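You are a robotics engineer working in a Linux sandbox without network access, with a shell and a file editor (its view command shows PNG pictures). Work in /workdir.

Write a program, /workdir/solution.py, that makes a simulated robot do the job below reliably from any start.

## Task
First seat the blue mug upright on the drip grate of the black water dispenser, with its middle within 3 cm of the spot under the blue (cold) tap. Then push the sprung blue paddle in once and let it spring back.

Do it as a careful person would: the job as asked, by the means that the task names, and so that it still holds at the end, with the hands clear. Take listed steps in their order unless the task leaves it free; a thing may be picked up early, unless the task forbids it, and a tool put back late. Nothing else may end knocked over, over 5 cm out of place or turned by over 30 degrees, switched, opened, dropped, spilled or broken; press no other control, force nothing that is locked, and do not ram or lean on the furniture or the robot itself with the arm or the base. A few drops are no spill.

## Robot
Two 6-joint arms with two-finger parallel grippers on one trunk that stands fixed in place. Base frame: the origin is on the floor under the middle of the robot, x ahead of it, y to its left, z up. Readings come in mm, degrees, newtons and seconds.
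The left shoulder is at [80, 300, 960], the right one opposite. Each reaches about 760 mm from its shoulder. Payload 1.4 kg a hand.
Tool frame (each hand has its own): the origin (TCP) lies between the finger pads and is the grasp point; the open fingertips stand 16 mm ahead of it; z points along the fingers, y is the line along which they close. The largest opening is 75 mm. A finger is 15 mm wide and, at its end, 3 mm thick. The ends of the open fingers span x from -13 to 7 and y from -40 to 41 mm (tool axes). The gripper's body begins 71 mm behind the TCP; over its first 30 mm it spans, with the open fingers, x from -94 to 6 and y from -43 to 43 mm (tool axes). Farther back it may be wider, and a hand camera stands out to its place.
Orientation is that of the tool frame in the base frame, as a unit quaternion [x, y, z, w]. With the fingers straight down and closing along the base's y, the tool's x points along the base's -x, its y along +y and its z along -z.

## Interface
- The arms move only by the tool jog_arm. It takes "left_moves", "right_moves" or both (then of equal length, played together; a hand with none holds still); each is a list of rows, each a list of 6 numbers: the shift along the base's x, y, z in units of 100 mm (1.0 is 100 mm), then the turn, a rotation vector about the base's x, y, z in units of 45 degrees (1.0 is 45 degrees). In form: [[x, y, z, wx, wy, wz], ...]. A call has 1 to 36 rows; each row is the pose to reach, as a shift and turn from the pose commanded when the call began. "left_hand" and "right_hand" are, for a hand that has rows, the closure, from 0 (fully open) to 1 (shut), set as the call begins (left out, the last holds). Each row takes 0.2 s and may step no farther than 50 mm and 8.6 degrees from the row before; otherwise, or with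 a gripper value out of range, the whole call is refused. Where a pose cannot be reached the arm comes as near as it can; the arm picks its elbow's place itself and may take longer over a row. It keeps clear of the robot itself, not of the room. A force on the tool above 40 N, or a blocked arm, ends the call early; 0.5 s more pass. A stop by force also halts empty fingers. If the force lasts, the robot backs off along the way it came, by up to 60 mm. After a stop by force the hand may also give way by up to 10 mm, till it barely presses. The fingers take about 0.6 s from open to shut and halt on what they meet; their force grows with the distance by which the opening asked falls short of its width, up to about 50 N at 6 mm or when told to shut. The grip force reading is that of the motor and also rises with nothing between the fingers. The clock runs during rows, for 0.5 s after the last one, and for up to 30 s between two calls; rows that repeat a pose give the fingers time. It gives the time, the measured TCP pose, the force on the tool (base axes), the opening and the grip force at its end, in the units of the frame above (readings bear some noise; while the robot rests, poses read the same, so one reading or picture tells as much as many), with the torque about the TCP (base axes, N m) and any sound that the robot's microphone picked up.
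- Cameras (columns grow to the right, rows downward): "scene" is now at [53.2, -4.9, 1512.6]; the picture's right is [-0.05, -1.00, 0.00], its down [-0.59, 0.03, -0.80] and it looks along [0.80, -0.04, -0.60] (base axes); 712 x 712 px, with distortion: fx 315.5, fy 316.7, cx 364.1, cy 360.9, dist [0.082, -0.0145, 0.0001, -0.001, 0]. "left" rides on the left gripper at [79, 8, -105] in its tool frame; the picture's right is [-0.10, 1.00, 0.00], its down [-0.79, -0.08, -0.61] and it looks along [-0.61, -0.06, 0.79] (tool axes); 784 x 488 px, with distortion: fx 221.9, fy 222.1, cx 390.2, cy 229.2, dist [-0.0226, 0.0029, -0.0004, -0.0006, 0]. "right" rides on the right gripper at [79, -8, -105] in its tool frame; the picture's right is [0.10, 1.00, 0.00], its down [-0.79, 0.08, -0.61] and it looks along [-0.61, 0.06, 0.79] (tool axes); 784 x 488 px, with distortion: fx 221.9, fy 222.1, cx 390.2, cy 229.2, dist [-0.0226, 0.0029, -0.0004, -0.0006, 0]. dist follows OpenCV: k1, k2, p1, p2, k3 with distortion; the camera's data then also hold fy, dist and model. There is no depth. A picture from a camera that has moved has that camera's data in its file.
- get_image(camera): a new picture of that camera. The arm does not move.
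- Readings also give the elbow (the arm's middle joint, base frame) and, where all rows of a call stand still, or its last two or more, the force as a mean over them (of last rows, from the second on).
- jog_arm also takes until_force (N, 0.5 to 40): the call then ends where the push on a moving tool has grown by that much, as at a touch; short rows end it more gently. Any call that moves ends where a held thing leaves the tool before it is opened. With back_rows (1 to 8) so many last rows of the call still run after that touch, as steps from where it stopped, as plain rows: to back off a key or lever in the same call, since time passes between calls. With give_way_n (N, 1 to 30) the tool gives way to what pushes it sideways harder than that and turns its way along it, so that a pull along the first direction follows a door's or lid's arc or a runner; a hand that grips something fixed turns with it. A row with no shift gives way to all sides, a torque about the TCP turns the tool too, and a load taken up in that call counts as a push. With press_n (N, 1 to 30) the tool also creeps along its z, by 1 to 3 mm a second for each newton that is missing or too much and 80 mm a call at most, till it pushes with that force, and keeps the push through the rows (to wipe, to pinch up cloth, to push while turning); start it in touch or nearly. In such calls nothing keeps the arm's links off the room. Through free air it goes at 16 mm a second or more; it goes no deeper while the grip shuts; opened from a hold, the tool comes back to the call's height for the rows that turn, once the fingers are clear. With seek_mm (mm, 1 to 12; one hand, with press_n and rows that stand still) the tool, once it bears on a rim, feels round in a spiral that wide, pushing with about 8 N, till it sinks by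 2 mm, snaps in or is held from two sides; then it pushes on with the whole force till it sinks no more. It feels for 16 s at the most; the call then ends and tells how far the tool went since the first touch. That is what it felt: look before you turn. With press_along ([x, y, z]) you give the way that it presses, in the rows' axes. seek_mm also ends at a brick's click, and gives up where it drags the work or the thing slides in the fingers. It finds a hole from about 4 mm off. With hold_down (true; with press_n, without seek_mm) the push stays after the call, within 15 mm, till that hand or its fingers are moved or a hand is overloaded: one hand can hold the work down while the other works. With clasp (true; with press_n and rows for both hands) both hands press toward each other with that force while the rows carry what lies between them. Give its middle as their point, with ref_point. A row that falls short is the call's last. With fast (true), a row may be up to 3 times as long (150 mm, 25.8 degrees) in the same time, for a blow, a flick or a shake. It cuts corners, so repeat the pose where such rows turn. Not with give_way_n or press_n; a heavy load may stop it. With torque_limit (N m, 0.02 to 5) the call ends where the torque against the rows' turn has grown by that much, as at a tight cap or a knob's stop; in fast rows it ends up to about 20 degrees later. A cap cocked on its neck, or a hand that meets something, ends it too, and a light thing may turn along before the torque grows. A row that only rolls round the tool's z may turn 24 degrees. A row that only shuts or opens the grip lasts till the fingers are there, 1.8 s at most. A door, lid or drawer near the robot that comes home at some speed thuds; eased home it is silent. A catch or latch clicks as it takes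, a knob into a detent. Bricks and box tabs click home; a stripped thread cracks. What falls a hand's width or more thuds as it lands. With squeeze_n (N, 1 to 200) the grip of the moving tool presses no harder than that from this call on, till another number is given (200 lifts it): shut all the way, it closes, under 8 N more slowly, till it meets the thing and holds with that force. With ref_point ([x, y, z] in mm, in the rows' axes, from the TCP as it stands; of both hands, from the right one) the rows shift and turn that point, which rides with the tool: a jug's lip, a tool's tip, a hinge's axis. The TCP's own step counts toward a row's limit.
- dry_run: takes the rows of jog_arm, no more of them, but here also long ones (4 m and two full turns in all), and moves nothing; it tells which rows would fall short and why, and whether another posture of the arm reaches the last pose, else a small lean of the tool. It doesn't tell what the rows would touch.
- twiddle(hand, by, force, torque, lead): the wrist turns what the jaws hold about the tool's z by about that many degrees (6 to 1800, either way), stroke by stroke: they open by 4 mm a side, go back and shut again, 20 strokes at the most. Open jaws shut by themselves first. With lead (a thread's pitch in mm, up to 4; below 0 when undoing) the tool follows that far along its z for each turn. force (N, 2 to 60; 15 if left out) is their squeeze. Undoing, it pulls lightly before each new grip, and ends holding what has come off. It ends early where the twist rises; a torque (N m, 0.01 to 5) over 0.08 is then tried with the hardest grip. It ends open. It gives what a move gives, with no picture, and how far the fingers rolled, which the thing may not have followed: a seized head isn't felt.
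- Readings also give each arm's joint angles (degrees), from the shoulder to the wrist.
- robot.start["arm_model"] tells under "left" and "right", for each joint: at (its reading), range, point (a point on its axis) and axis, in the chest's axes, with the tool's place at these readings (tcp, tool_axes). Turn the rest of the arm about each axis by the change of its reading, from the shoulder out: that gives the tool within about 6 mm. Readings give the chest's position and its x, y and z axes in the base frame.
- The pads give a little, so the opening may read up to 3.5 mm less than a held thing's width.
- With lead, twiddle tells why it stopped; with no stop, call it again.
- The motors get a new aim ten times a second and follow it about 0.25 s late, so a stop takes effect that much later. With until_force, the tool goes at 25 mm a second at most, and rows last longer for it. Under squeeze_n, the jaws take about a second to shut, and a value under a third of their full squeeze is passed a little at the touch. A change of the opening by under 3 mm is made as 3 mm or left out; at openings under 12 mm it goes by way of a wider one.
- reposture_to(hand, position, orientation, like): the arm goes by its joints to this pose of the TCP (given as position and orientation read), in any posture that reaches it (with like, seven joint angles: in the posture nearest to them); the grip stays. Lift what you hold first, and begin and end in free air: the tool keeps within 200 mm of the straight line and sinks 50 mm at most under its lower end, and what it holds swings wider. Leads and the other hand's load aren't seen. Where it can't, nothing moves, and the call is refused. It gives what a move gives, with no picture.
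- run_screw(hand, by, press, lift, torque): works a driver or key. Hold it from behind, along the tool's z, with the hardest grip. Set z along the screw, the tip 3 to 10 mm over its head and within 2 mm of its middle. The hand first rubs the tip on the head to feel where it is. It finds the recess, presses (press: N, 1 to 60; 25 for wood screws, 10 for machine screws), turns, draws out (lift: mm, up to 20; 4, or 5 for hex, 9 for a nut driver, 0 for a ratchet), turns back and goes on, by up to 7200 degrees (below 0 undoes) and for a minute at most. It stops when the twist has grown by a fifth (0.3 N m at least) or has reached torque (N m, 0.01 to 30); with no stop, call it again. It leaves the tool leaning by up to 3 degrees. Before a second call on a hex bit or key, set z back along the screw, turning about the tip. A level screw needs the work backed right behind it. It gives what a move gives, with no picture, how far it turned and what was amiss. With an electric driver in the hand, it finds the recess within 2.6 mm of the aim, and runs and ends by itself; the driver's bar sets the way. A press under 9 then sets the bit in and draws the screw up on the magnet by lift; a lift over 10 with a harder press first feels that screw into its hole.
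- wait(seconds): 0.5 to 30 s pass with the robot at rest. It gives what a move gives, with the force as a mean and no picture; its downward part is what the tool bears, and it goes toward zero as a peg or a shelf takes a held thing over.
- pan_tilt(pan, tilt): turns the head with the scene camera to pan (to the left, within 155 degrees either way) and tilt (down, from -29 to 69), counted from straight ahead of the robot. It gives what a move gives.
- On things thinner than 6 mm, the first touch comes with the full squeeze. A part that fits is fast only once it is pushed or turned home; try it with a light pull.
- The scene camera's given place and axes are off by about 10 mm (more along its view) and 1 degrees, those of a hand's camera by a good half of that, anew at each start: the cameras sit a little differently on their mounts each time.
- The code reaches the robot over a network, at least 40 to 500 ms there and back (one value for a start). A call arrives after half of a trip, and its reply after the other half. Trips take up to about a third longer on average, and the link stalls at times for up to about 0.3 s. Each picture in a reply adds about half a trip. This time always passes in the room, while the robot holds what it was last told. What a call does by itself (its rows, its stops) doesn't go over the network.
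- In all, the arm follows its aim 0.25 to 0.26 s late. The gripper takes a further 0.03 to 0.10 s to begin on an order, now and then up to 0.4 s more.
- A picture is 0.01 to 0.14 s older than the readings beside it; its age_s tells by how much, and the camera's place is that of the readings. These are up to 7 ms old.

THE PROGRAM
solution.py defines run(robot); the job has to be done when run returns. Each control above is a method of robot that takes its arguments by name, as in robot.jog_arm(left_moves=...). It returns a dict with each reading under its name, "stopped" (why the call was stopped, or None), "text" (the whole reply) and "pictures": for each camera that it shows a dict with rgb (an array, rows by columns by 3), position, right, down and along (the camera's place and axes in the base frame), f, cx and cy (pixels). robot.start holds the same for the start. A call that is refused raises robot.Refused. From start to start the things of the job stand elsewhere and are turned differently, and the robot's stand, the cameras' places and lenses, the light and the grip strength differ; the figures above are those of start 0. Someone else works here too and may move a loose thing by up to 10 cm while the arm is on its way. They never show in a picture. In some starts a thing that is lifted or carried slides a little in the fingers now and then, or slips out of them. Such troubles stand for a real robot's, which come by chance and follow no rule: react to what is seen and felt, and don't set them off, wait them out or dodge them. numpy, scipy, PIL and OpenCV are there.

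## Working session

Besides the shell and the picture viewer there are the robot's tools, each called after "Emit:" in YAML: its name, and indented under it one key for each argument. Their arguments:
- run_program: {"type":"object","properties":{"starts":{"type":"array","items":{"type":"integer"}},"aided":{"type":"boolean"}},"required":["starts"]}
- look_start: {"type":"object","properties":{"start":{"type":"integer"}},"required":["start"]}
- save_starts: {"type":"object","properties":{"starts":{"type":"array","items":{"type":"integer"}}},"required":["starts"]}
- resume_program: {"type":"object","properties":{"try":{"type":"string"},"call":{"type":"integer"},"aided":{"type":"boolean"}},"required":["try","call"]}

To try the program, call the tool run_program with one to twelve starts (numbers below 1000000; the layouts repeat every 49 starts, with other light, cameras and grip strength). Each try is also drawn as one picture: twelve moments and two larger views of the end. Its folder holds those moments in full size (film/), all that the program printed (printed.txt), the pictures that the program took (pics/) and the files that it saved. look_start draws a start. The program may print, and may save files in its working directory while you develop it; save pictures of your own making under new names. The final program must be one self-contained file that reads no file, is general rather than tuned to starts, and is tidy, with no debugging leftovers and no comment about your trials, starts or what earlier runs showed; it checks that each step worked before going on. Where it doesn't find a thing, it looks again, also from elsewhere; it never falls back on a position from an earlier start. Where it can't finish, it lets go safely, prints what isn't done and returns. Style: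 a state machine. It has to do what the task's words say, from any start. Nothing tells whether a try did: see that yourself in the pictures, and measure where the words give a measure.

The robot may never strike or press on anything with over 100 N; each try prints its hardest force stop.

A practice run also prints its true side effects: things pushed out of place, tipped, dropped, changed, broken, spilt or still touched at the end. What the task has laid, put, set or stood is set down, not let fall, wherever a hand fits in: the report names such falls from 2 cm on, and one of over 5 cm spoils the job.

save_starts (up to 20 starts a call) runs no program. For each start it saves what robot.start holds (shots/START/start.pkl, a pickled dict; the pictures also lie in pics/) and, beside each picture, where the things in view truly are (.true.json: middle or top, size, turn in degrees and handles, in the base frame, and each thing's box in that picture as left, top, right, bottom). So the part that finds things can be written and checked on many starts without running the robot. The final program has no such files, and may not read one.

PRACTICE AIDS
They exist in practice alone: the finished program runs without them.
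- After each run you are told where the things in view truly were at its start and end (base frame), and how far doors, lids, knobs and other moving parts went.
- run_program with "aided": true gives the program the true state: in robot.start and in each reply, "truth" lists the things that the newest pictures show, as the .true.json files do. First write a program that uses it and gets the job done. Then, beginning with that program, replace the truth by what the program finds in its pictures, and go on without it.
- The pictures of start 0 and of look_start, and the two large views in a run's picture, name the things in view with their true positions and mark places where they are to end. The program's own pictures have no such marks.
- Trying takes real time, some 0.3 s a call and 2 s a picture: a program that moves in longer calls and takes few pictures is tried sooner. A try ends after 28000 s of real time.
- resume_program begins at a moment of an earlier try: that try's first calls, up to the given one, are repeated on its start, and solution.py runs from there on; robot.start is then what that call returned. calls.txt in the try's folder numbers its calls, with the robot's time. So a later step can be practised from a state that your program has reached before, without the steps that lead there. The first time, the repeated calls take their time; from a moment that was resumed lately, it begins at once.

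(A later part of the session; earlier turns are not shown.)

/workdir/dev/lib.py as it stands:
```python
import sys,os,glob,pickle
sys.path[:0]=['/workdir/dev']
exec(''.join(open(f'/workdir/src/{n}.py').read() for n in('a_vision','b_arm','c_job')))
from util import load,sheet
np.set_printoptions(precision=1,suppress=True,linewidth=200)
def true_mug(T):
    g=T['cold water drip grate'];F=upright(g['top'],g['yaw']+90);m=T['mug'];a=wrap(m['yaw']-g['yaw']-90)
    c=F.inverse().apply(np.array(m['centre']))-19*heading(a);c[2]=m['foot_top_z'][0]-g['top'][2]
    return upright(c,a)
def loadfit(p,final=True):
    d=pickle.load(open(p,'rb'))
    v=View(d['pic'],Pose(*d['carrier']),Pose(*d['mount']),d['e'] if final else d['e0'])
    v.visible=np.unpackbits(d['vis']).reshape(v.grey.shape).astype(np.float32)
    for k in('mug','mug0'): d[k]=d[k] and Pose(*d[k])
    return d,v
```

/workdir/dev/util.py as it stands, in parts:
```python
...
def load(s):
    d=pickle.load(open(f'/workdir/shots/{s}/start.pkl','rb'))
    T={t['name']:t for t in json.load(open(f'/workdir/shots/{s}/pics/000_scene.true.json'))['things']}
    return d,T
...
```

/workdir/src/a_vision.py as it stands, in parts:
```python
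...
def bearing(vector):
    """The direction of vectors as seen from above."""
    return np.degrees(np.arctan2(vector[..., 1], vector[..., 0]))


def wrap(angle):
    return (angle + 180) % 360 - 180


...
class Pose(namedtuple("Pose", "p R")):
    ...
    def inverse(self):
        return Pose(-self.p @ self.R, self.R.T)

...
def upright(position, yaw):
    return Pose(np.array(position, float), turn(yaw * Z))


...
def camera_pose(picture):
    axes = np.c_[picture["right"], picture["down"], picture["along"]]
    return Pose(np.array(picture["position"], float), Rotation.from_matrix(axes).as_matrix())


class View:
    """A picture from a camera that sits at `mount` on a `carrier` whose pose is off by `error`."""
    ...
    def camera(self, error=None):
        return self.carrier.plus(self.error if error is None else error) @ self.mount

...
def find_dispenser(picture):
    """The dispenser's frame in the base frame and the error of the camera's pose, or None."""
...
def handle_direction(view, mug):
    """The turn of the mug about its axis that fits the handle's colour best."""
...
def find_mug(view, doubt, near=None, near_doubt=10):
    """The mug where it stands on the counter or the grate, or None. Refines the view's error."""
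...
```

View /workdir/runs/031_start215/film.png

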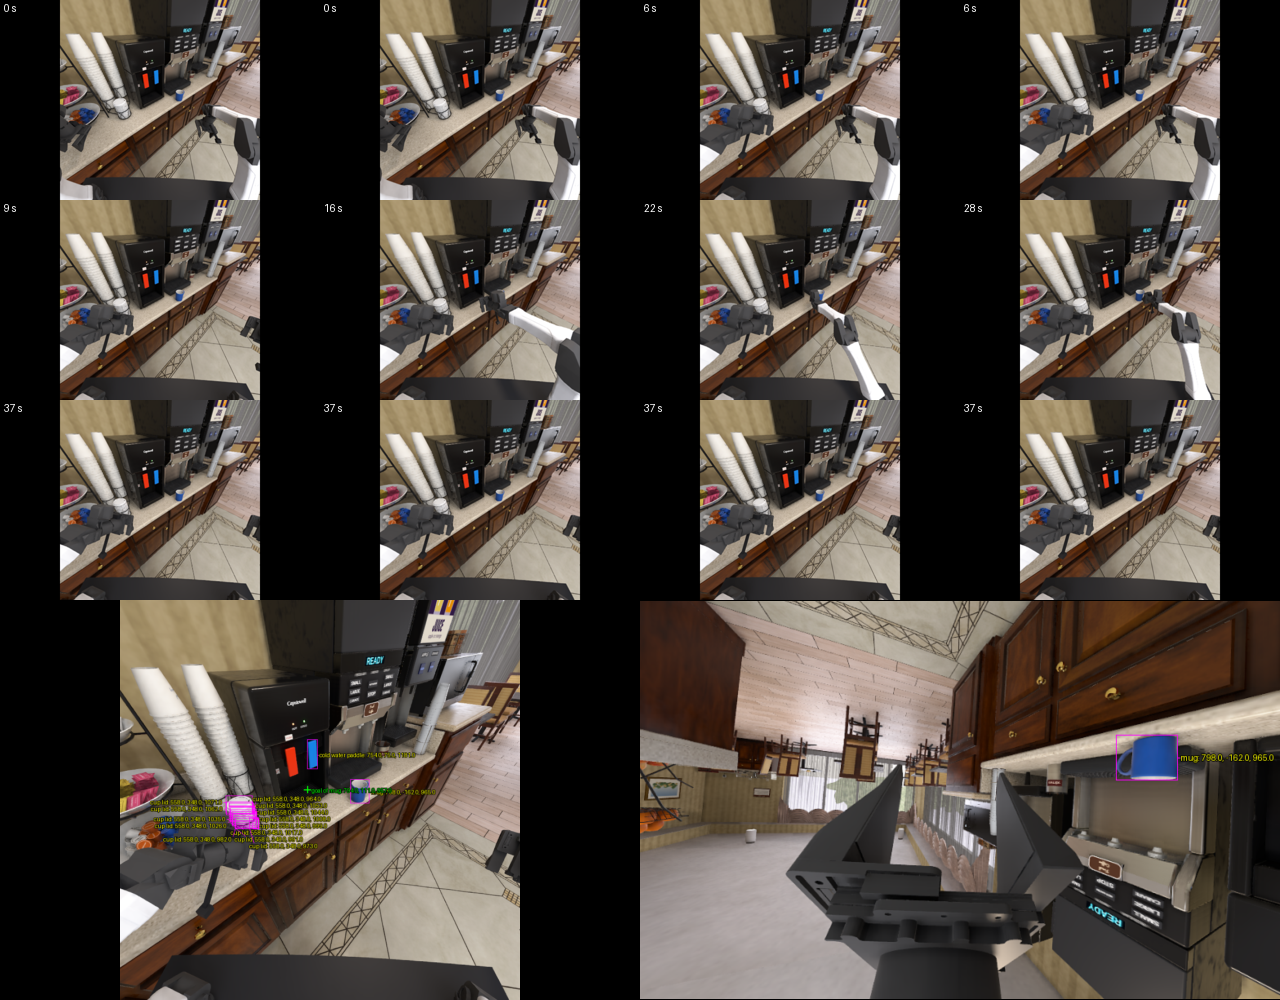

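```bash
cd /workdir && cat src/a_vision.py
```

```text
"""Seat the blue mug under the cold tap of the water dispenser, then push the blue paddle once.

The mug is wider than the grip, so it is carried by its handle. The side of the shut fingers
first turns it on the counter until the handle faces the robot. A nearly level hand then pinches
the handle, sets the mug on the grate and, once the mug is seen to be in place, pushes the paddle.

Lengths are in mm and angles in degrees. Places are in the dispenser's frame: its origin is the
spot on the grate under the cold tap, x points into the dispenser, y to the left and z up. Every
picture is matched with the outlines of the dispenser, which corrects the pose read for its camera.
"""
from collections import Counter, namedtuple
from itertools import product

import cv2
import numpy as np
from scipy.ndimage import map_coordinates
from scipy.optimize import least_squares
from scipy.spatial.transform import Rotation

# ---------------------------------------------------------------------------------- geometry

X, Y, Z = np.eye(3)


def turn(vector):
    """The rotation matrix of a rotation vector."""
    return Rotation.from_rotvec(vector, degrees=True).as_matrix()


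def heading(angle):
    """Level unit vectors in the given directions."""
    angle = np.radians(angle)
    return np.stack([np.cos(angle), np.sin(angle), np.zeros_like(angle)], -1)


def bearing(vector):
    """The direction of vectors as seen from above."""
    return np.degrees(np.arctan2(vector[..., 1], vector[..., 0]))


def wrap(angle):
    return (angle + 180) % 360 - 180


def grid(*axes):
    """All combinations of the axes' values, one to a row."""
    return np.stack(np.meshgrid(*axes, indexing="ij"), -1).reshape(-1, len(axes)).astype(float)


def pointing(yaw, pitch):
    """Tool axes for fingers that point along yaw, dip by pitch and close sideways."""
    yaw, pitch = np.broadcast_arrays(yaw, np.radians(pitch))
    along = heading(yaw) * np.cos(pitch)[..., None] - Z * np.sin(pitch)[..., None]
    across = heading(yaw + 90.0)
    return np.stack([np.cross(across, along), across, along], -1)


class Pose(namedtuple("Pose", "p R")):
    """A position, and the axes of a frame there as the columns of a matrix."""

    def apply(self, points):
        return points @ self.R.T + self.p

    def __matmul__(self, other):
        return Pose(self.apply(other.p), self.R @ other.R)

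    def inverse(self):
        return Pose(-self.p @ self.R, self.R.T)

    def shifted(self, shift):
        return Pose(self.p + shift, self.R)

    def plus(self, step):
        """This pose after a step: a shift, and a rotation vector about its own origin."""
        return Pose(self.p + step[:3], turn(step[3:]) @ self.R)

    def minus(self, other):
        """The step that leads from the other pose to this one."""
        rotation = Rotation.from_matrix(self.R @ other.R.T)
        return np.r_[self.p - other.p, rotation.as_rotvec(degrees=True)]


def upright(position, yaw):
    return Pose(np.array(position, float), turn(yaw * Z))


def lean(pose):
    return np.degrees(np.arccos(np.clip(pose.R[2, 2], -1, 1)))


def dip(tool):
    """How far the fingers point below level."""
    return np.degrees(np.arcsin(np.clip(-tool.R[2, 2], -1, 1)))


def rounded_box(low, high, radius):
    """Points whose convex hull is a box with rounded edges."""
    ball = grid(*[(-1, -0.4, 0.4, 1)] * 3)
    ball = np.r_[ball / np.linalg.norm(ball, axis=1)[:, None], np.eye(3), -np.eye(3)]
    corners = grid(*zip(np.add(low, radius), np.subtract(high, radius)))
    return (corners[:, None] + radius * ball).reshape(-1, 3)


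# ------------------------------------------------------------------------ shapes of the things

COUNTER_Z, COUNTER_X, NOSE_RADIUS = -40.0, -213.5, 21.7
TRAY_X, TRAY_RADIUS = -57.0, 12.0
PADDLE_X, PADDLE_LENGTH, PADDLE_SWING = -59.0, 116.0, 9.0
PADDLE_MIDDLE = np.array([-54.0, 0.0, 223.6])
PADDLE_HINGE = np.array([-52.0, 0.0, 282.0])
COLD_TO_HOT = 104.0 * Y
PADDLE = PADDLE_MIDDLE + rounded_box((-5, -20.8, -57.7), (5, 20.8, 57.7), 3)

# The mug's own frame lies in the middle of its foot, with x toward the handle.
MUG_RADIUS, MUG_HEIGHT, SOLE_RADIUS = 39.7, 94.8, 34.0
MUG_MIDDLE = np.array([19.0, 0.0, 47.5])  # of the whole mug, handle included
MUG_BODY = np.concatenate([radius * heading(np.arange(0.0, 360, 5)) + height * Z
                           for radius, height in ((32, 0), (36, 1.8), (37.8, 6),
                                                  (MUG_RADIUS, MUG_HEIGHT))])
HANDLE = np.array([(45, 0, 79), (53, 0, 81), (61, 0, 78.5), (67, 0, 72), (70.5, 0, 63),
                   (71, 0, 54), (69.5, 0, 45), (65, 0, 36), (58, 0, 27), (50, 0, 20.5)])
BAR = HANDLE[5]                    # where the handle stands out farthest
TOE = np.array([-35.0, 0.0, 0.0])  # the edge of the foot opposite the handle

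# Edges of one open finger, in the tool frame.
FULLY_OPEN = 75.0
FINGERTIP = np.array([3.0, 0.0, 16.0])
FINGER_OUTER = np.array([(5.7, 40.9, 16), (2.7, 46.7, -5), (3.1, 56.3, -30), (5, 62.5, -50)])
FINGER_INNER = np.array([(5.7, 37.5, 16), (-8.5, 37.5, 10), (-75.5, 43.8, -55)])


def standing(foot):
    """A mug's pose on the counter or the grate, whichever lies under this point."""
    return upright((*foot[:2], COUNTER_Z if foot[0] < TRAY_X - 15 else 0), 0)


def gripper_parts(opening):
    """Convex parts, in the tool frame, that cover the gripper in its own camera's picture."""
    finger = np.array([(8, -2, 19), (8, 5, 19), (-15, -2, 17), (7, 33, -64), (7, -2, -70),
                       (-95, -2, -60), (-95, 31, -60)]) + opening / 2 * Y
    return finger, finger * (1, -1, 1), grid((-5, -95), (-55, 55), (-62, -130))


# ------------------------------------------------------------------------------------ vision

# Points along an edge, their outward normals in the picture, an image that falls by at least
# `step` across the edge, and the name of the moving thing that the edge belongs to, if any.
Edge = namedtuple("Edge", "points normals image step owner")
Match = namedtuple("Match", "mug paddle_angle share")


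def soft(value, threshold, width):
    """From -1 well below the threshold to +1 well above it."""
    return np.clip((value - threshold) / width, -1, 1)


def camera_pose(picture):
    axes = np.c_[picture["right"], picture["down"], picture["along"]]
    return Pose(np.array(picture["position"], float), Rotation.from_matrix(axes).as_matrix())


class View:
    """A picture from a camera that sits at `mount` on a `carrier` whose pose is off by `error`."""

    def __init__(self, picture, carrier, mount=upright((0, 0, 0), 0), error=(0,) * 6):
        self.carrier, self.mount, self.error = carrier, mount, np.array(error, float)
        self.focal = np.array([picture["f"], picture.get("fy", picture["f"])], float)
        self.centre = np.array([picture["cx"], picture["cy"]], float)
        self.distortion = np.array(picture.get("dist", np.zeros(5)), float)
        rgb = np.asarray(picture["rgb"], np.float32)
        self.grey, self.blue = rgb.mean(2), rgb[..., 2] - rgb[..., 0]
        self.smooth = cv2.GaussianBlur(rgb, (0, 0), 0.8)
        self.visible = np.ones(self.grey.shape, np.float32)
        r, g, b = np.moveaxis(self.smooth, 2, 0)
        tint = (b - r) / (b + r + 40)
        cast = np.median(np.r_[tint[abs(tint) < 0.12], 0])
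        self.is_blue = soft(tint - cast, 0.13, 0.05)
        self.is_handle = np.minimum(self.is_blue, soft(r / (g + 1), 0.68, 0.1))
        self.is_cold = np.minimum(soft(b - r, 100, 30), soft(g - r, 60, 15))
        self.is_hot = np.minimum(soft(r - g, 100, 25), soft(r / (g + 1), 2.2, 0.4))

    def camera(self, error=None):
        return self.carrier.plus(self.error if error is None else error) @ self.mount

    def project(self, points, error=None):
        local = self.camera(error).inverse().apply(points)
        x, y = np.moveaxis(np.clip(local[..., :2] / np.maximum(local[..., 2:], 1), -3, 3), -1, 0)
        k1, k2, p1, p2, k3 = self.distortion
        rr = np.minimum(x * x + y * y, 4.5)
        gain = 1 + rr * (k1 + rr * (k2 + rr * k3))
        return self.centre + self.focal * np.stack(
            [x * gain + 2 * p1 * x * y + p2 * (rr + 2 * x * x),
             y * gain + 2 * p2 * x * y + p1 * (rr + 2 * y * y)], -1)

    def rays(self, pixels):
        flat = ((np.asarray(pixels, float) - self.centre) / self.focal).reshape(-1, 1, 2)
        flat = cv2.undistortPoints(flat, np.eye(3), self.distortion)[:, 0]
        return np.c_[flat, np.ones(len(flat))] @ self.camera().R.T

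    def sample(self, image, pixels):
        """The image at these pixels; zero where they are hidden or outside the picture."""
        return map_coordinates(image * self.visible, [pixels[..., 1], pixels[..., 0]], order=1)

    def silhouette(self, points):
        """An image that is 1 within the convex hull of the points and 0 elsewhere."""
        hull = cv2.convexHull(np.round(self.project(points)).astype(np.int32))
        return cv2.fillConvexPoly(np.zeros_like(self.visible), hull, 1.0)

    def hide(self, points):
        self.visible *= 1 - cv2.dilate(self.silhouette(points), np.ones((3, 3)))

    def outline(self, body, count):
        """Evenly spaced points on the outline of a convex body, and their normals."""
        pixels = self.project(body)
        ring = cv2.convexHull(pixels.astype(np.float32), returnPoints=False)[:, 0]
        ring = np.r_[ring, ring[0]]
        sides = np.diff(pixels[ring], axis=0)
        lengths = np.hypot(*sides.T) + 1e-9
        starts = np.r_[0, np.cumsum(lengths)]
        along = (np.arange(count) + 0.5) / count * starts[-1]
        side = np.searchsorted(starts, along) - 1
        part = ((along - starts[side]) / lengths[side])[:, None]
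        points = (1 - part) * body[ring[side]] + part * body[ring[side + 1]]
        normals = sides[side, ::-1] * (1, -1) / lengths[side, None]
        return points, normals * np.sign(np.sum(normals * (self.project(points) - pixels.mean(0))))

    def curve(self, points, outward):
        """The points of a curve, and their normals on the side that `outward` points to."""
        pixels = self.project(points)
        normals = np.gradient(pixels, axis=0)[:, ::-1] * (1, -1)
        normals /= np.hypot(*normals.T)[:, None] + 1e-9
        side = np.sum(normals * (self.project(points + outward) - pixels), 1)
        return points, normals * np.sign(side)[:, None]

    def trace(self, edge, reach):
        """Look for an edge across its points: where it is, where found, and where in sight."""
        pixels = self.project(edge.points)
        offsets = np.arange(-reach - 1, reach + 1.01, 0.25)
        lines = pixels[:, None] + offsets[:, None] * edge.normals[:, None]
        values, open_ = self.sample(edge.image, lines), self.sample(1.0, lines) > 0.999
        falls = (values[:, :-8] - values[:, 8:]) * (open_[:, :-8] & open_[:, 8:])
        offsets, peak, height = offsets[4:-4], falls.argmax(1), falls.max(1)
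        weights = np.maximum(falls - 0.7 * height[:, None], 0)
        weights *= abs(offsets - offsets[peak, None]) < 2
        shift = weights @ offsets / (weights.sum(1) + 1e-9)
        middle = open_.shape[1] // 2
        in_sight = open_[:, middle - 8:middle + 9].all(1) & edge.normals.any(1)
        found = in_sight & (height > edge.step) & (abs(offsets[peak]) < reach)
        return pixels + shift[:, None] * edge.normals, found, in_sight

    def contrast(self, image, pixels, normals, depths):
        """How well outlines part an image's positive inside from its negative outside, to 1."""
        offsets = np.array(depths)[:, None, None] * normals
        pixels = pixels[..., None, :, :]
        inside, outside = self.sample(image, pixels - offsets), self.sample(image, pixels + offsets)
        return (inside - outside).mean((-1, -2)) / 2


def fit_edges(view, edges_of, things_of, sigma, reaches):
    """Adjust the view's error and the poses of things until their edges lie on the picture's.

    `sigma` tells how far each unknown may stray: six for the view's error, then those from which
    `things_of` makes named poses. Returns these further unknowns and, for each edge, the shares
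    of its points that agree with the picture and that are in sight.
    """
    sigma = np.array(sigma, float)
    free, prior = sigma > 0, view.error
    unknowns = np.zeros(len(sigma))
    for reach in reaches:
        things, pairs = things_of(unknowns[6:]), []
        for edge in edges_of(things).values():
            pixels, found, _ = view.trace(edge, reach)
            points = things[edge.owner].inverse().apply(edge.points) if edge.owner else edge.points
            pairs.append((edge.owner, points[found], edge.normals[found], pixels[found]))
        normals, pixels = (np.concatenate([pair[i] for pair in pairs]) for i in (2, 3))

        def residuals(scaled):
            unknowns[free] = scaled * sigma[free]
            poses = things_of(unknowns[6:])
            placed = [poses[owner].apply(own) if owner else own for owner, own, _, _ in pairs]
            misses = view.project(np.concatenate(placed), prior + unknowns[:6]) - pixels
            misses = np.sum(misses * normals, 1) / (reach / 4)
            return np.r_[np.sign(misses) * np.sqrt(np.log1p(misses ** 2)), scaled]

        unknowns[free] = sigma[free] * least_squares(
            residuals, unknowns[free] / sigma[free], max_nfev=20, ftol=1e-4).x
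        view.error = prior + unknowns[:6]
    share = {}
    for name, edge in edges_of(things_of(unknowns[6:])).items():
        pixels, found, in_sight = view.trace(edge, 3)
        near = np.linalg.norm(pixels - view.project(edge.points), axis=1) < 1.3
        share[name] = (np.mean(found & near), np.mean(in_sight))
    return unknowns[6:], share


def agrees(share, least=0.25):
    """Whether enough of an edge was in sight, and most of that lay where it should."""
    return share[0] >= least and share[0] >= 0.55 * share[1]


def mug_edge(view, mug):
    """The border of the mug's blue wall: its sides, the near rim and the foot."""
    eye = mug.inverse().apply(view.camera().p)
    front, up = heading(bearing(eye) + np.linspace(-55, 55, 20)), mug.R[:, 2]
    parts = [view.curve(mug.apply(MUG_RADIUS * front + MUG_HEIGHT * Z), up)]
    side, normals = view.outline(mug.apply(MUG_BODY), 90)
    heights = mug.inverse().apply(side)[:, 2]
    is_wall = heights < MUG_HEIGHT - 6
    if eye[2] < -10:
        parts.append(view.curve(mug.apply(SOLE_RADIUS * front), -up))
        is_wall &= heights > 4
    parts.append((side[is_wall], normals[is_wall]))
    return Edge(*map(np.concatenate, zip(*parts)), view.blue, 12, "mug")


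def grazing(eye, axis, radius):
    """The normals at which lines of sight graze a round edge along y, above and below."""
    dx, _, dz = eye - axis
    spread = np.arccos(min(1, radius / np.hypot(dx, dz)))
    return [np.cos(angle) * X + np.sin(angle) * Z
            for angle in np.arctan2(dz, dx) + np.array([-spread, spread])]


def scene_edges(view, things):
    """The edges of the paddles, the tray's foot, the counter's nose and, if given, the mug."""
    eye, mug = view.camera().p, things.get("mug")
    cold = things["paddle"].apply(PADDLE - PADDLE_HINGE)
    axis = grid([TRAY_X + TRAY_RADIUS], np.linspace(-55, 160, 30), [COUNTER_Z + TRAY_RADIUS])
    below = grazing(eye, axis[0], TRAY_RADIUS)[1]
    edges = {"cold": Edge(*view.outline(cold, 50), view.blue, 18, "paddle"),
             "hot": Edge(*view.outline(PADDLE + COLD_TO_HOT, 50), -view.blue, 30, None),
             "tray": Edge(*view.curve(axis + TRAY_RADIUS * below, below), -view.grey, 20, None)}

    def keep(is_clear):
        for name, edge in edges.items():
            edges[name] = edge._replace(normals=edge.normals * is_clear(edge.points)[:, None])

    if mug:
        shadow = cv2.dilate(view.silhouette(mug.apply(np.r_[MUG_BODY, HANDLE])), np.ones((5, 5)))
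        keep(lambda points: view.sample(shadow, view.project(points)) == 0)
        edges["mug"] = mug_edge(view, mug)
    axis = grid([COUNTER_X + NOSE_RADIUS], eye[1] + np.linspace(-400, 400, 60),
                [COUNTER_Z - NOSE_RADIUS])
    above, below = grazing(eye, axis[0], NOSE_RADIUS)
    if eye[2] < COUNTER_Z:
        keep(lambda points: (points - axis[0]) @ above > NOSE_RADIUS + 3)
    edges["nose"] = Edge(*view.curve(axis + NOSE_RADIUS * below, below), view.grey, 20, None)
    return edges


def match_scene(view, doubt, reaches, mug=None, mug_doubt=(0,) * 5, swing=0.0, swing_doubt=0.0):
    """Match the scene with a view whose pose is in doubt by (mm, degrees).

    The mug may be shifted, and tilted about its handle; the cold paddle may be swung in.
    """
    def things_of(unknowns):
        things = {"paddle": Pose(PADDLE_HINGE, turn(-(swing + unknowns[5]) * Y))}
        if mug:
            handle = upright(BAR, 0)
            things["mug"] = (mug @ handle).plus(np.r_[unknowns[:5], 0]) @ handle.inverse()
        return things

    sigma = np.r_[np.repeat(doubt, 3), mug_doubt, swing_doubt]
    unknowns, share = fit_edges(view, lambda things: scene_edges(view, things), things_of,
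                                sigma, reaches)
    return Match(things_of(unknowns).get("mug"), swing + unknowns[5], share)


def upright_bars(view, mask):
    """For each blob, the middle of the upright paddle that would look like it."""
    count, labels, stats, centres = cv2.connectedComponentsWithStats((mask > 0).astype(np.uint8))
    for label in range(1, count):
        if stats[label, cv2.CC_STAT_AREA] >= 120:
            rays = view.rays(np.r_[centres[label][None], np.argwhere(labels == label)[:, ::-1]])
            rays /= np.hypot(rays[:, 0], rays[:, 1])[:, None]
            yield view.camera().p + rays[0] * (PADDLE_LENGTH + 5) / np.ptp(rays[:, 2])


def find_dispenser(picture):
    """The dispenser's frame in the base frame and the error of the camera's pose, or None."""
    camera = camera_pose(picture)
    plain = View(picture, camera)
    found = []
    for cold, hot in product(upright_bars(plain, plain.is_cold), upright_bars(plain, plain.is_hot)):
        if not 60 < np.linalg.norm(hot - cold) < 190 or abs(hot[2] - cold[2]) > 50:
            continue
        slope = hot - camera.p
        hot = camera.p + slope * (cold[2] - camera.p[2]) / slope[2]
        for yaw in bearing(hot - cold) - 90 + np.array([0, -8, 8]):
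            view = View(picture, upright(PADDLE_MIDDLE, 0), upright(cold, yaw).inverse() @ camera)
            share = match_scene(view, (30, 3), (16, 10, 6, 3, 2)).share
            if agrees(share["cold"], 0.6) and agrees(share["hot"], 0.6):
                found.append((sum(part for part, _ in share.values()), view.camera()))
    if not found:
        return None
    seen = max(found, key=lambda item: item[0])[1]
    axes = turn(bearing((camera.R @ seen.R.T)[:, 0]) * Z)
    frame = Pose(camera.p - axes @ seen.p, axes)
    error = seen.minus(frame.inverse() @ camera)
    return (frame, error) if np.linalg.norm(error[3:]) < 5 else None


def centre_on_paddles(view, span):
    """Turn the view so that the paddles fall where their colours are, up to `span` pixels off."""
    shifts = grid(*[np.arange(-span, span + 1, 2)] * 2)
    score = 0
    for body, colour in ((PADDLE, view.is_cold), (PADDLE + COLD_TO_HOT, view.is_hot)):
        points, normals = view.outline(body, 40)
        score += view.contrast(colour, view.project(points) + shifts[:, None], normals, (2, 5))
    if score.max() > 0.4:
        middle = PADDLE_MIDDLE + COLD_TO_HOT / 2
        wanted = view.project(middle) + shifts[score.argmax()]
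        scale = np.repeat((15.0, 3.0), 3)
        view.error = view.error + scale * least_squares(
            lambda step: np.r_[view.project(middle, view.error + scale * step) - wanted, step],
            np.zeros(6)).x


def handle_direction(view, mug):
    """The turn of the mug about its axis that fits the handle's colour best."""
    angles = np.arange(-180.0, 180.0)
    points = (HANDLE[:, None] + grid((-1.5, 1.5), (-5, 0, 5), [0])).reshape(-1, 3)
    points = points @ turn(angles[:, None] * Z).transpose(0, 2, 1)
    pixels = view.project(mug.apply(points))
    behind = points[..., :2] @ mug.inverse().apply(view.camera().p)[:2] < MUG_RADIUS ** 2
    covered = view.sample(view.silhouette(mug.apply(MUG_BODY)), pixels)
    colour = np.where(covered > 0.5, view.sample(view.is_handle, pixels) * ~behind,
                      view.sample(0.25 + 0.75 * view.is_blue, pixels))
    score = colour.mean(1)
    offsets = wrap(angles - angles[score.argmax()])
    weights = np.maximum(score - score.max() + 0.15, 0) * (abs(offsets) < 20)
    return angles[score.argmax()] + weights @ offsets / weights.sum()


def mug_likeness(view, mugs):
    """For an array of poses whose x faces the camera: blue on the mug's wall and not around it."""
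    def colour(points):
        places = mugs.p[:, None] + points @ np.swapaxes(mugs.R, 1, 2)
        return view.sample(view.is_blue, view.project(places)).mean(1)

    heights = (12, 30, 50, 70, 86)
    return (colour(np.r_[grid([14], (-33, 33), heights), grid([34], (-16, 0, 16), (8, 45, 86))])
            - colour(np.r_[grid([6], (-44, 44), heights), grid([34], (-18, 0, 18), (-9, 102))]))


def best_mug(view, doubt, reaches, guesses):
    """Match from each guess and keep the best, with its view's error; None if no mug shows.

    A guess is the view's error, the mug's pose and the doubt in that. Earlier ones are preferred.
    """
    best_score, best, best_error = 0, None, view.error
    for view.error, mug, mug_doubt in guesses:
        match = match_scene(view, doubt, reaches, mug, mug_doubt)
        score = 4 * match.share["mug"][0] + sum(part for part, _ in match.share.values())
        if agrees(match.share["mug"], 0.3) and score > best_score + 0.25:
            best_score, best, best_error = score, match.mug, view.error
    view.error = best_error
    return best


def find_mug(view, doubt, near=None, near_doubt=10):
    """The mug where it stands on the counter or the grate, or None. Refines the view's error."""
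    heights = (-10, -5, 0, 5, 10) if near else (0,)
    feet = np.r_[grid(range(-212, -84, 4), range(-700, 500, 4), np.add(heights, COUNTER_Z)),
                 grid(range(-56, 48, 4), range(-32, 140, 4), heights)]
    guesses = []
    if near:
        distances = np.linalg.norm(feet - near.p, axis=1)
        feet = feet[distances < distances.min() + 140]
        guesses.append((view.error, standing(near.p), (near_doubt, near_doubt, 0, 0, 0)))
    score = mug_likeness(view, Pose(feet, turn(bearing(view.camera().p - feet)[:, None] * Z)))
    while len(guesses) < 3 and score.max() > 0.5:
        foot = feet[score.argmax()]
        score[np.linalg.norm(feet - foot, axis=1) < 40] = -1
        error = view.error + np.r_[standing(foot).p - foot, 0, 0, 0]
        guesses.append((error, standing(foot), (10, 10, 0, 0, 0)))
    mug = best_mug(view, doubt, (12, 8, 5, 3, 2) if near else (4, 3, 2), guesses)
    return mug and upright(mug.p, handle_direction(view, mug))


def find_held_mug(view, mug):
    """The mug in the fingers, where it may have slid and swung down about its handle, or None."""
    slips = grid(range(-24, 13, 3), (-3, 0, 3), range(-24, 13, 3), range(8, 85, 4))
    axes = mug.R @ turn(-slips[:, 3:] * Y)
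    mugs = Pose(mug.apply(BAR + slips[:, :3]) - axes @ BAR, axes)
    best = np.argmax(mug_likeness(view, mugs) - 0.002 * np.linalg.norm(slips, axis=1))
    return best_mug(view, (3, 1.5), (16, 12, 8, 5, 3, 2),
                    [(view.error, guess, (4, 4, 4, 8, 8))
                     for guess in (mug, Pose(mugs.p[best], mugs.R[best]))])


def find_mount(picture, tool):
    """A hand camera's pose in the tool frame from where it shows the open fingers, or None."""
    view = View(picture, tool.inverse() @ camera_pose(picture))
    housing = view.project(grid([-16], np.arange(-8, 9), np.arange(-96, -88)))
    relative = view.smooth / [np.median(view.sample(view.smooth[..., c], housing)) + 1
                              for c in range(3)]
    r, g, b = np.moveaxis(relative, 2, 0)
    is_finger = np.minimum(soft((b - r) / (b + r + 0.1), -0.17, 0.15), soft(-g, -1.9, 0.6))
    edges = {}
    for side, (corners, outward) in product((1, -1), ((FINGER_OUTER, Y), (FINGER_INNER, -Y))):
        along = np.linspace(0.1, len(corners) - 1.1, 30)
        points = np.stack([np.interp(along, range(len(corners)), c) for c in corners.T], -1)
        edges[len(edges)] = Edge(*view.curve(points * (1, side, 1), side * outward),
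                                 is_finger, 0.5, None)
    shifts = grid(np.arange(-20, 21, 2), np.arange(-14, 15, 2), np.arange(-24, 25, 2))
    score = sum(view.contrast(is_finger, view.project(edge.points[::2] - shifts[:, None]),
                              edge.normals[::2], (3,)) for edge in edges.values())
    view.error[:3] = shifts[score.argmax()]
    _, share = fit_edges(view, lambda things: edges, lambda unknowns: {},
                         np.repeat((6.0, 0.6), 3), (5, 3, 2))
    return view.camera() if np.mean([part for part, _ in share.values()]) > 0.55 else None
```

```bash
cd /workdir && cat src/d_debug.py; cat dev/t7.py; cat dev/hd.py; cat mk.sh
```

```text
# ---- development wrapper
import pickle as _pk, time as _tm
np.set_printoptions(precision=1, suppress=True, linewidth=200)
_L=open('log.txt','w'); _J=[]; _N=[0]
def _log(*a): print(f"[{_J[0].link.readings['t']:.1f}]",*a,file=_L,flush=True)
_T={};_M=[]
def _truth(o):
    for t in o.get('truth',[]) or []: _T[t['name']]=t
def _tm_():
    if 'mug' not in _T or 'cold water drip grate' not in _T: return ''
    _truth(_J[0].link.readings) if _T.get('last')=='move' else None
    g=_T['cold water drip grate'];F=upright(g['top'],g['yaw']+90);m=_T['mug'];a=wrap(m['yaw']-g['yaw']-90)
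    c=F.inverse().apply(np.array(m['centre']))-19*heading(a)
    return f"| true {c[:2]} z{m['foot_top_z'][0]-g['top'][2]:.0f} a{a:.0f} tilt{m['tilt']} pad{_T['cold water paddle']['now']}"
def _m(m): return 'None' if m is None else f"{m.p} a{bearing(m.R[:,0]):.0f} lean{lean(m):.1f}"
def _wrap(cls,name,after=None,before=None):
    f=getattr(cls,name)
    def g(s,*a,**k):
        if before: before(s,*a,**k)
        r=f(s,*a,**k)
        if after: after(s,r,*a,**k)
        return r
    g.__name__=name;setattr(cls,name,g)
for _n in [n for n in 'survey search decide turn_mug grasp lift carry insert set_down look_again recover aim push release finish slide'.split() if hasattr(Job,n)]:
    _wrap(Job,_n,before=lambda s,n=_n:_log('STATE',n,s.arm and s.arm.side,(s.sweep[1:] if n=='turn_mug' else _m(s.target) if n=='carry' else ''),_tm_()))
_wrap(Job,'see_mug',lambda s,r,*a:_log(' see',r,_m(s.mug),'e',s.arm.error,_tm_()))
_wrap(Job,'locate',lambda s,r,a:_log(' locate',a.side,a.error,a.calibrated))
_wrap(Job,'check_hold',lambda s,r:_log(' hold',r,_m(s.arm.pose()@s.held),'inhand',(PINCH@s.held).minus(upright((0,0,0),0)),'e',s.arm.error,_tm_()))
_wrap(Job,'see_paddle',lambda s,r,*a:_log(' paddle',r and round(r,1),'tip',s.arm.pose().apply(FINGERTIP)-PUSH_POINT,'F',s.arm.force(),'e',s.arm.error,_tm_()[-8:]))
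def _played(s,r,c,*a,**k):
    _T['last']='move';p=s.pose()
    _M.append((s.side,s.link.readings[s.side+'_joint angles'],tuple(s.frame@s.command),tuple(s.link.tool(s.side)),bool(_J[0].held),s.link.readings['t']));_pk.dump((s.link.robot.start['arm_model'],_M),open('moves.pkl','wb'))
    _log('   mv',s.side[0],len(c),p.p,f"y{bearing(p.R[:,2]):.0f} p{np.degrees(np.arcsin(-p.R[2,2])):.0f} reach{s.reach(p):.0f} clr{clearance(p,s.opening()):.0f}",'cmd',s.command.minus(s.read())[:3],'F',s.force(),'w',s.opening(),_tm_() if _J[0].held else '')
_wrap(Arm,'play',_played)
_wrap(Arm,'follow',lambda s,r,p,*a,**k:_log('      miss',p[-1].minus(s.pose())))
def _called(s,r,c,**k):
    x=[l for l in r['text'].split('\n') if not l.startswith(('t:','left_','right_','chest','head','stops so')) and 'allow a turn' not in l]
    if x or r['stopped']: _log('  !!',r['stopped'],x)
_wrap(Link,'call',_called)
def _pic(s,camera):
    o=s.robot.get_image(camera=camera);_truth(o);_T['last']='pic';_T['pic']=o['pictures'][camera];return o['pictures'][camera]
Link.picture=_pic
_ms=match_scene
def match_scene(view,doubt,reaches,mug=None,*a,**k):
    e0=view.error.copy();r=_ms(view,doubt,reaches,mug,*a,**k)
    if _J[0].frame is None: return r
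    _N[0]+=1
    _pk.dump(dict(pic=_T['pic'],carrier=tuple(view.carrier),mount=tuple(view.mount),e0=e0,e=view.error,vis=np.packbits(view.visible>.5),mug0=mug and tuple(mug),mug=r.mug and tuple(r.mug),held=bool(_J[0].held),doubt=doubt,reaches=reaches,a=a,k=k,T={n:_T.get(n) for n in('mug','cold water drip grate','cold water paddle')}),open(f'fit{_N[0]:03d}.pkl','wb'))
    im=np.ascontiguousarray((255*(view.smooth/255)**.7).astype(np.uint8)[...,::-1])
    th={'paddle':Pose(PADDLE_HINGE,turn(-r.paddle_angle*Y))}
    if r.mug: th['mug']=r.mug
    for e in scene_edges(view,th).values():
        q,f,s=view.trace(e,3)
        for u,f1,s1 in zip(view.project(e.points),f,s): cv2.circle(im,tuple(int(x) for x in np.round(u)),1,(0,255,0) if f1 else (0,0,255) if s1 else (0,255,255),-1)
    cv2.imwrite(f'dbg{_N[0]:03d}.jpg',im if im.shape[0]>600 else im[::-1,::-1])
    _log('   fit',_N[0],' '.join(f'{n}{a:.2f}/{b:.2f}' for n,(a,b) in r.share.items()));return r
def run(robot):
    j=Job(robot);_J.append(j);_truth(robot.start);t=_tm.process_time();j.run();_log('END',_m(j.mug),_tm_(),'cpu',round(_tm.process_time()-t))
# offline planning: simulate decide with ideal sweeps
import sys; sys.path[:0]=['/workdir/dev']
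from lib import *
import time
from multiprocessing import Pool
FR=pickle.load(open('/workdir/dev/frames.pkl','rb'))
class R:
    def __init__(s,st): s.start=st
Arm.calibrate=lambda s,p:None
def mkjob(s):
    st,tr=load(s)
    fp,fR,mp,mR=FR[s]
    j=Job(R(st)); j.frame=Pose(fp,fR); j.arms=[Arm(j.link,x,j.frame) for x in('left','right')]; j.arm=j.arms[1]
    j.take=lambda a:setattr(j,'arm',a)
    j.seats={a:plan_seat(a) for a in j.arms}
    return j,Pose(mp,mR)
def sim(j,m):
    j.mug=m; j.arm=j.arms[1]; out=[]
    for k in range(6):
        try: n=j.decide().__name__
        except GiveUp as e: out.append('GIVEUP'); break
        if n=='search': out.append('GIVEUP'); break
        if n=='grasp':
            out.append(f"grasp {j.arm.side[0]} m{pinch_merit(j.arm,j.mug):.0f} {j.mug.p[:2].round()} a{wrap(bearing(j.mug.R[:,0])-180):.0f}"+('' if j.arm in (j.seaters() if callable(j.seaters) else j.seaters) else ' HANDOVER')); break
        sw=j.sweep; path,j.mug=sweep_path(sw,j.mug)
        out.append(f"sw {sw.arm.side[0]} {sw.angle:.0f} {sw[2:]} e{merit(sw.arm,path,0).min():.0f}")
    return out
def one(s):
    j,m=mkjob(s); t=time.time()
    o=sim(j,m)
    return f"{s} {m.p[:2].round()} a{bearing(m.R[:,0]):.0f} seats {[round(plan_seat(a)[0]) for a in j.arms]} "+' | '.join(o)+f' {time.time()-t:.1f}s'
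if __name__=='__main__':
    with Pool() as p:
        for l in p.map(one,[int(x) for x in sys.argv[1:]] or range(49)): print(l.replace('array','').replace('np.float64',''))
import pickle,sys
exec(open('/workdir/src/a_vision.py').read())
d=pickle.load(open(f'/workdir/runs/{sys.argv[1]}/fit{int(sys.argv[2]):03d}.pkl','rb'))
v=View(d['pic'],Pose(*d['carrier']),Pose(*d['mount']),d['e']);v.visible=np.unpackbits(d['vis'])[:v.grey.size].reshape(v.grey.shape).astype(np.float32)
m=Pose(*d['mug']);c=v.project(m.apply(np.array([0,0,50.]))).astype(int)
print(handle_direction(v,m),bearing(v.camera().p-m.p))
sl=np.s_[max(0,c[1]-70):c[1]+70,max(0,c[0]-90):c[0]+90]
ims=[np.asarray(d['pic']['rgb'])[sl][...,::-1]]+[np.repeat(((x[sl]+1)*127)[...,None],3,2).astype(np.uint8) for x in(v.is_blue,v.is_handle)]
cv2.imwrite('/workdir/dev/o.png',cv2.resize(np.hstack([i[::-1,::-1] for i in ims]),None,fx=2.4,fy=2.4))
cd /workdir; cat src/a_vision.py src/b_arm.py src/c_job.py > solution.py; [ "$1" = final ] || cat src/d_debug.py >> solution.py; python3 -m py_compile solution.py
```

```bash
cd /workdir && for n in 2 16 6 9; do python3 dev/hd.py 031_start215 $n; cp dev/o.png dev/o$n.png; done; python3 -c "
import cv2,numpy as np
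ims=[cv2.imread(f'/workdir/dev/o{n}.png') for n in (2,16,6,9)]
w=min(i.shape[1] for i in ims)
cv2.imwrite('/workdir/dev/o.png',np.vstack([i[:,:w] for i in ims]))"; python3 dev/t7.py 19
```

```text
101.1167503949707 126.75439589461455
-81.04894947973123 126.75867737461587
-26.250470020909002 122.19857279780783
-97.86149109239501 116.11405498007912
19 [-179. -188.] a-88 seats [11, -34] sw r -107 (0.45, 56, (90, 20), 14) e19 | grasp l m31 [-148. -103.] a-15 1.4s
```

View /workdir/dev/o.png

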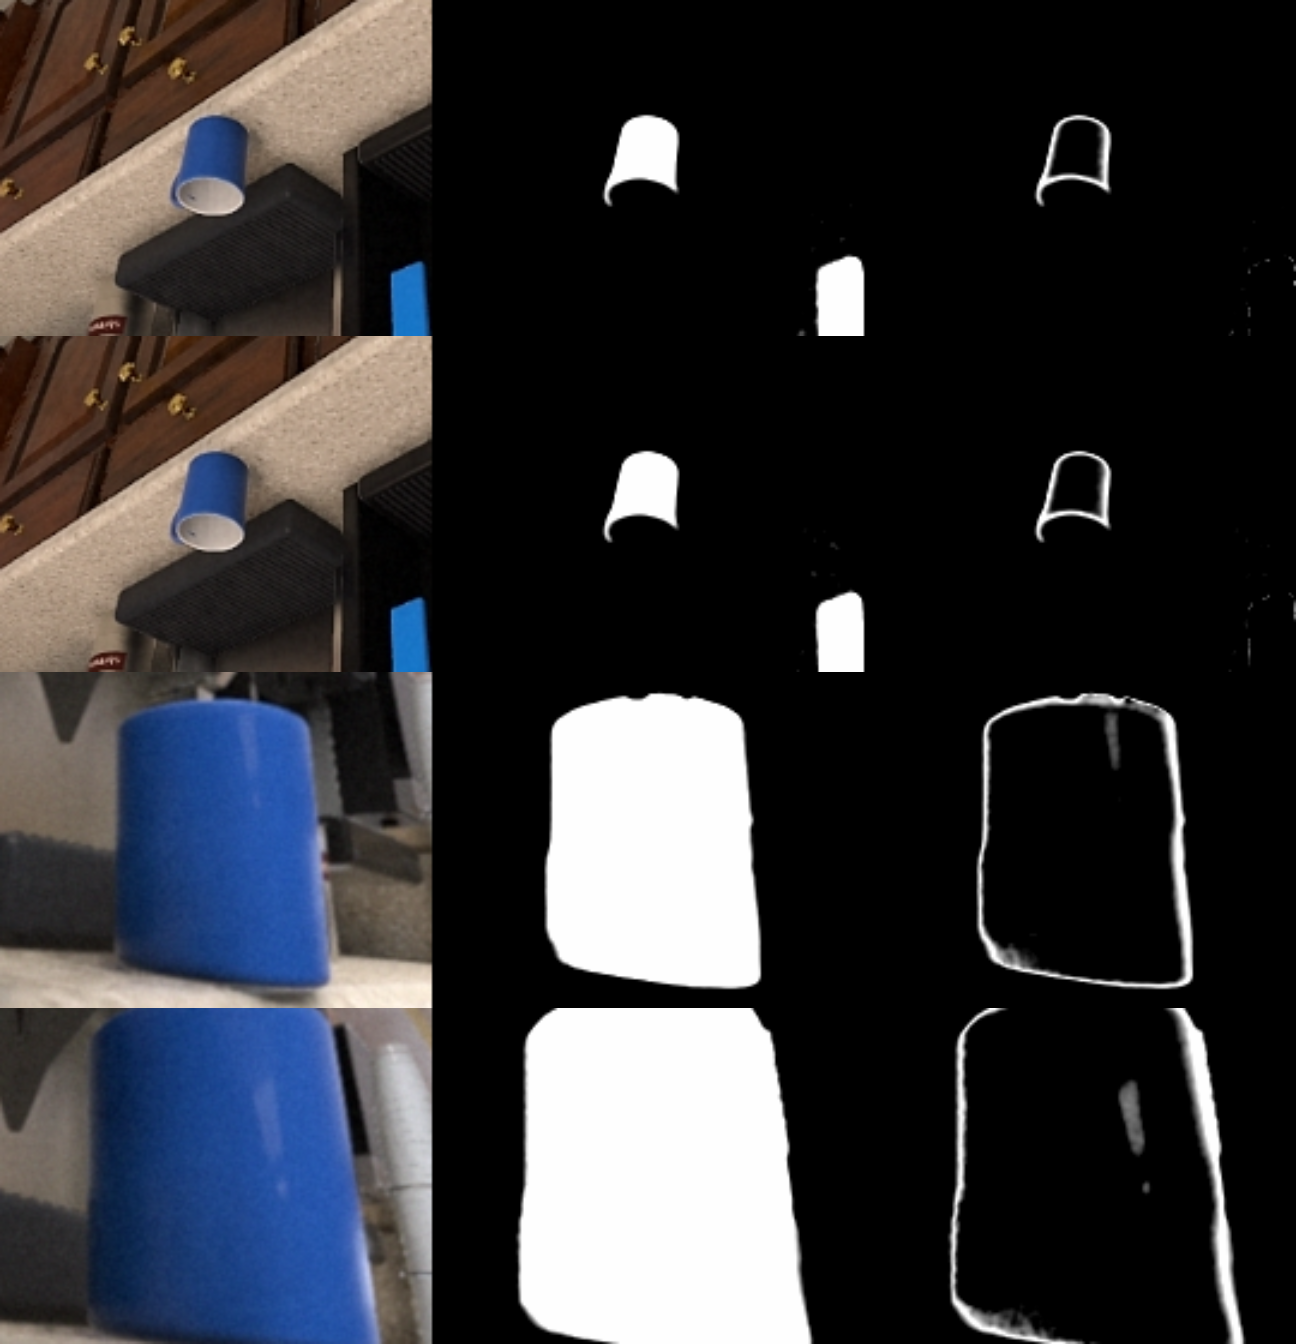

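```bash
cd /workdir && ls dev shots | head -120; cat dev/lib.py; cat dev/t8.py; ls runs | tr '\n' ' '
```

```text
dev:
V.pkl
base.py
cal.py
cal2.py
ed.py
fing.py
frames.pkl
hd.py
ik1.py
l2.sh
lg.sh
lib.py
map1.py
mkres.py
mounts.pkl
o.png
o16.png
o2.png
o6.png
o9.png
p1.py
p2.py
p3.py
sh.py
show.py
sum.py
t1.py
t10.py
t11.py
t12.py
t2.py
t3.py
t4.py
t5.py
t6.py
t7.py
t8.py
t9.py
tab.py
util.py
vis0.py

shots:
0
1
10
11
12
13
14
15
16
17
18
19
2
20
21
22
23
24
25
26
27
28
29
3
30
31
32
33
34
35
36
37
38
39
4
40
41
42
43
44
45
46
47
48
5
6
7
8
9
import sys,os,glob,pickle
sys.path[:0]=['/workdir/dev']
exec(''.join(open(f'/workdir/src/{n}.py').read() for n in('a_vision','b_arm','c_job')))
from util import load,sheet
np.set_printoptions(precision=1,suppress=True,linewidth=200)
def true_mug(T):
    g=T['cold water drip grate'];F=upright(g['top'],g['yaw']+90);m=T['mug'];a=wrap(m['yaw']-g['yaw']-90)
    c=F.inverse().apply(np.array(m['centre']))-19*heading(a);c[2]=m['foot_top_z'][0]-g['top'][2]
    return upright(c,a)
def loadfit(p,final=True):
    d=pickle.load(open(p,'rb'))
    v=View(d['pic'],Pose(*d['carrier']),Pose(*d['mount']),d['e'] if final else d['e0'])
    v.visible=np.unpackbits(d['vis']).reshape(v.grey.shape).astype(np.float32)
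    for k in('mug','mug0'): d[k]=d[k] and Pose(*d[k])
    return d,v
from t7 import *
def one(s):
    j,m=mkjob(s); rng=np.random.default_rng(s); out=[]
    n=0
    while n<8:
        d=rng.uniform(50,100)*heading(rng.uniform(0,360)); p=m.p+d
        if not -186<p[0]<(-95 if p[1]>-75 else -122) or p[1]>275: continue
        n+=1; a=bearing(m.R[:,0])+rng.uniform(-12,12)
        o=sim(j,upright(p,a))
        if len(o)!=2 or 'GIVE' in o[-1] or 'HAND' in o[-1] or ' e-' in o[0]: out.append(f"{s} {p[:2].round()} a{a:.0f} "+' | '.join(o))
    return out
with Pool() as p:
    for l in sum(p.map(one,range(49)),[]): print(l.replace('np.float64',''))
002_start1 005_start16 006_start47 007_start13 007_start16 007_start47 008_start47 009_start47 010_start47 011_start0 011_start12 011_start39 011_start4 012_start22 012_start6 013_start0 013_start12 014_start47 015_start13 015_start16 015_start40 015_start47 016_start17 016_start24 016_start5 017_start19 017_start24 017_start25 017_start7 018_start24 019_start24 020_start24 021_start2 021_start24 021_start38 021_start41 021_start7 022_start106 022_start109 022_start118 022_start121 022_start130 022_start133 022_start134 022_start139 022_start141 022_start142 023_start148 023_start150 023_start156 023_start157 023_start161 023_start162 023_start165 023_start168 023_start173 023_start174 023_start175 023_start176 024_start150 025_start150 026_start150 027_start150 028_start150 029_start150 030_start130 030_start139 030_start149 030_start150 030_start153 030_start172 031_start199 031_start215 031_start226 031_start227 031_start229 031_start230 031_start233 031_start237 031_start238 031_start241 031_start242 031_start244 
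```

```bash
cd /workdir/dev && cat > t13.py <<'EOF'
# handle direction: old against a variant that ignores the colour fringe at the outline
from lib import *
from multiprocessing import Pool
FR=pickle.load(open('/workdir/dev/frames.pkl','rb'))
def variants(v,m):
    out=[handle_direction(v,m)]
    h=v.is_handle
    for k in (3,5):
        v.is_handle=np.minimum(h,cv2.erode(v.is_blue,np.ones((k,k))))
        out.append(handle_direction(v,m))
    return np.array(out)
def shot(s):
    st,tr=load(s); pic=st['pictures']['scene']
    f=find_dispenser(pic)
    if not f: return None
    v=View(pic,f[0].inverse()@camera_pose(pic),error=f[1]); m=find_mug(v,(1,.1))
    if not m: return None
    t=bearing(FR[s][3][:,0]); m=upright(m.p,0)
    return f'shot{s}',t,wrap(t-bearing(v.camera().p-m.p)),wrap(variants(v,m)-t)
def fit(p):
    try: d,v=loadfit(p)
    except Exception: return None
    if d['held'] or not d['mug']: return None
    m=upright(d['mug'].p,0)
    a=variants(v,m)
    return p[14:],bearing(v.camera().p-m.p),a,v.grey.shape[0]
if __name__=='__main__':
    with Pool() as p:
        r=[x for x in p.map(shot,range(49)) if x]
        for x in r:
            if abs(x[3]).max()>5: print(x[0],round(x[1]),round(x[2]),x[3])
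        print(len(r),np.sqrt(np.mean(np.array([x[3] for x in r])**2,0)),np.median(abs(np.array([x[3] for x in r])),0))
        r=[x for x in p.map(fit,sorted(glob.glob('/workdir/runs/03[01]*/fit*.pkl')+glob.glob('/workdir/runs/02[23]*/fit*.pkl'))) if x]
        print(len(r))
        for x in r:
            if abs(wrap(x[2]-x[2][0])).max()>6: print(x[0],round(x[1]),x[2],x[3])
EOF
python3 t13.py 2>&1 | tail -70
```

```text
49 [0.6 0.6 0.6] [0.6 0.6 0.5]
1290
022_start106/fit003.pkl 147 [161.3 -42.8 -42.8] 712
022_start109/fit003.pkl 159 [168.  165.6 119.2] 712
022_start109/fit044.pkl -167 [-172.3 -172.1   36.1] 712
022_start118/fit003.pkl 160 [173.8 110.4 110.4] 712
022_start118/fit041.pkl -171 [145.3 143.3 -15.3] 712
022_start130/fit004.pkl 167 [171.1 116.2 116.2] 712
022_start130/fit008.pkl -111 [-94.6 -94.6  36.5] 488
022_start139/fit037.pkl 169 [-174.8   21.2   21.2] 712
022_start139/fit038.pkl 169 [-174.8   20.6   20.6] 712
022_start141/fit010.pkl -102 [-75.4  23.5  23.5] 488
022_start142/fit003.pkl 166 [165.3 120.2 120. ] 712
022_start142/fit044.pkl -180 [-171.7   41.9   41.9] 712
023_start148/fit003.pkl 168 [171.6 118.8 118.8] 712
023_start148/fit006.pkl -108 [-83.6 -83.3  25.1] 488
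023_start150/fit003.pkl -180 [-180.6  178.4  131.3] 712
023_start150/fit040.pkl 167 [163.9 -46.7 -46.7] 488
023_start156/fit003.pkl 170 [172.9 124.1 124. ] 712
023_start161/fit003.pkl -169 [-169.8  143.3  143.2] 712
023_start165/fit003.pkl 157 [166.3 163.4 -31.7] 712
023_start168/fit004.pkl 163 [162.8 115.5 115.5] 712
023_start173/fit003.pkl -169 [-161.6  139.6  139.5] 712
023_start174/fit003.pkl 163 [117.3 112.9 109.4] 712
030_start130/fit004.pkl 167 [171.1 116.2 116.2] 712
030_start149/fit069.pkl -166 [165.1 165.8 -18.6] 712
030_start150/fit003.pkl -180 [178.7 177.7 132.6] 712
030_start172/fit003.pkl 165 [166.3 113.4 113.2] 712
030_start172/fit008.pkl -136 [-114.4   82.6   82.6] 488
030_start172/fit080.pkl -168 [164.1 165.4  38.9] 712
030_start172/fit081.pkl -168 [164.2 165.5 -13.6] 712
031_start215/fit002.pkl 127 [101.1 -80.8 -80.8] 712
031_start215/fit003.pkl 127 [ 97.5 -75.5 -75.5] 712
031_start215/fit004.pkl 127 [101.  -80.7 -80.7] 712
031_start215/fit017.pkl 127 [ 97.5 -74.6 -74.6] 712
031_start226/fit003.pkl 166 [165.  117.  116.9] 712
031_start227/fit003.pkl 161 [160.8 114.2 114.1] 712
031_start227/fit046.pkl -160 [-157.6  -15.4  -15.4] 488
031_start229/fit003.pkl 148 [163.3  95.   95. ] 712
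031_start229/fit022.pkl -170 [158.2  51.4  51.4] 488
031_start230/fit003.pkl 175 [174.5 124.7 124.7] 712
031_start233/fit003.pkl -173 [-176.1 -176.9  138.7] 712
031_start233/fit046.pkl -176 [-168.1  -35.5  -35.5] 712
031_start237/fit069.pkl 168 [-171.1 -171.4   18.8] 712
031_start237/fit071.pkl 168 [-167.1  -37.5  -37.5] 712
031_start241/fit025.pkl -165 [-172.7   56.    56. ] 488
031_start242/fit003.pkl -170 [-170.   140.6  140.6] 712
031_start242/fit004.pkl -166 [-133.8 -132.5 -104.9] 712
031_start244/fit003.pkl -172 [-171.8  138.1  138. ] 712
```

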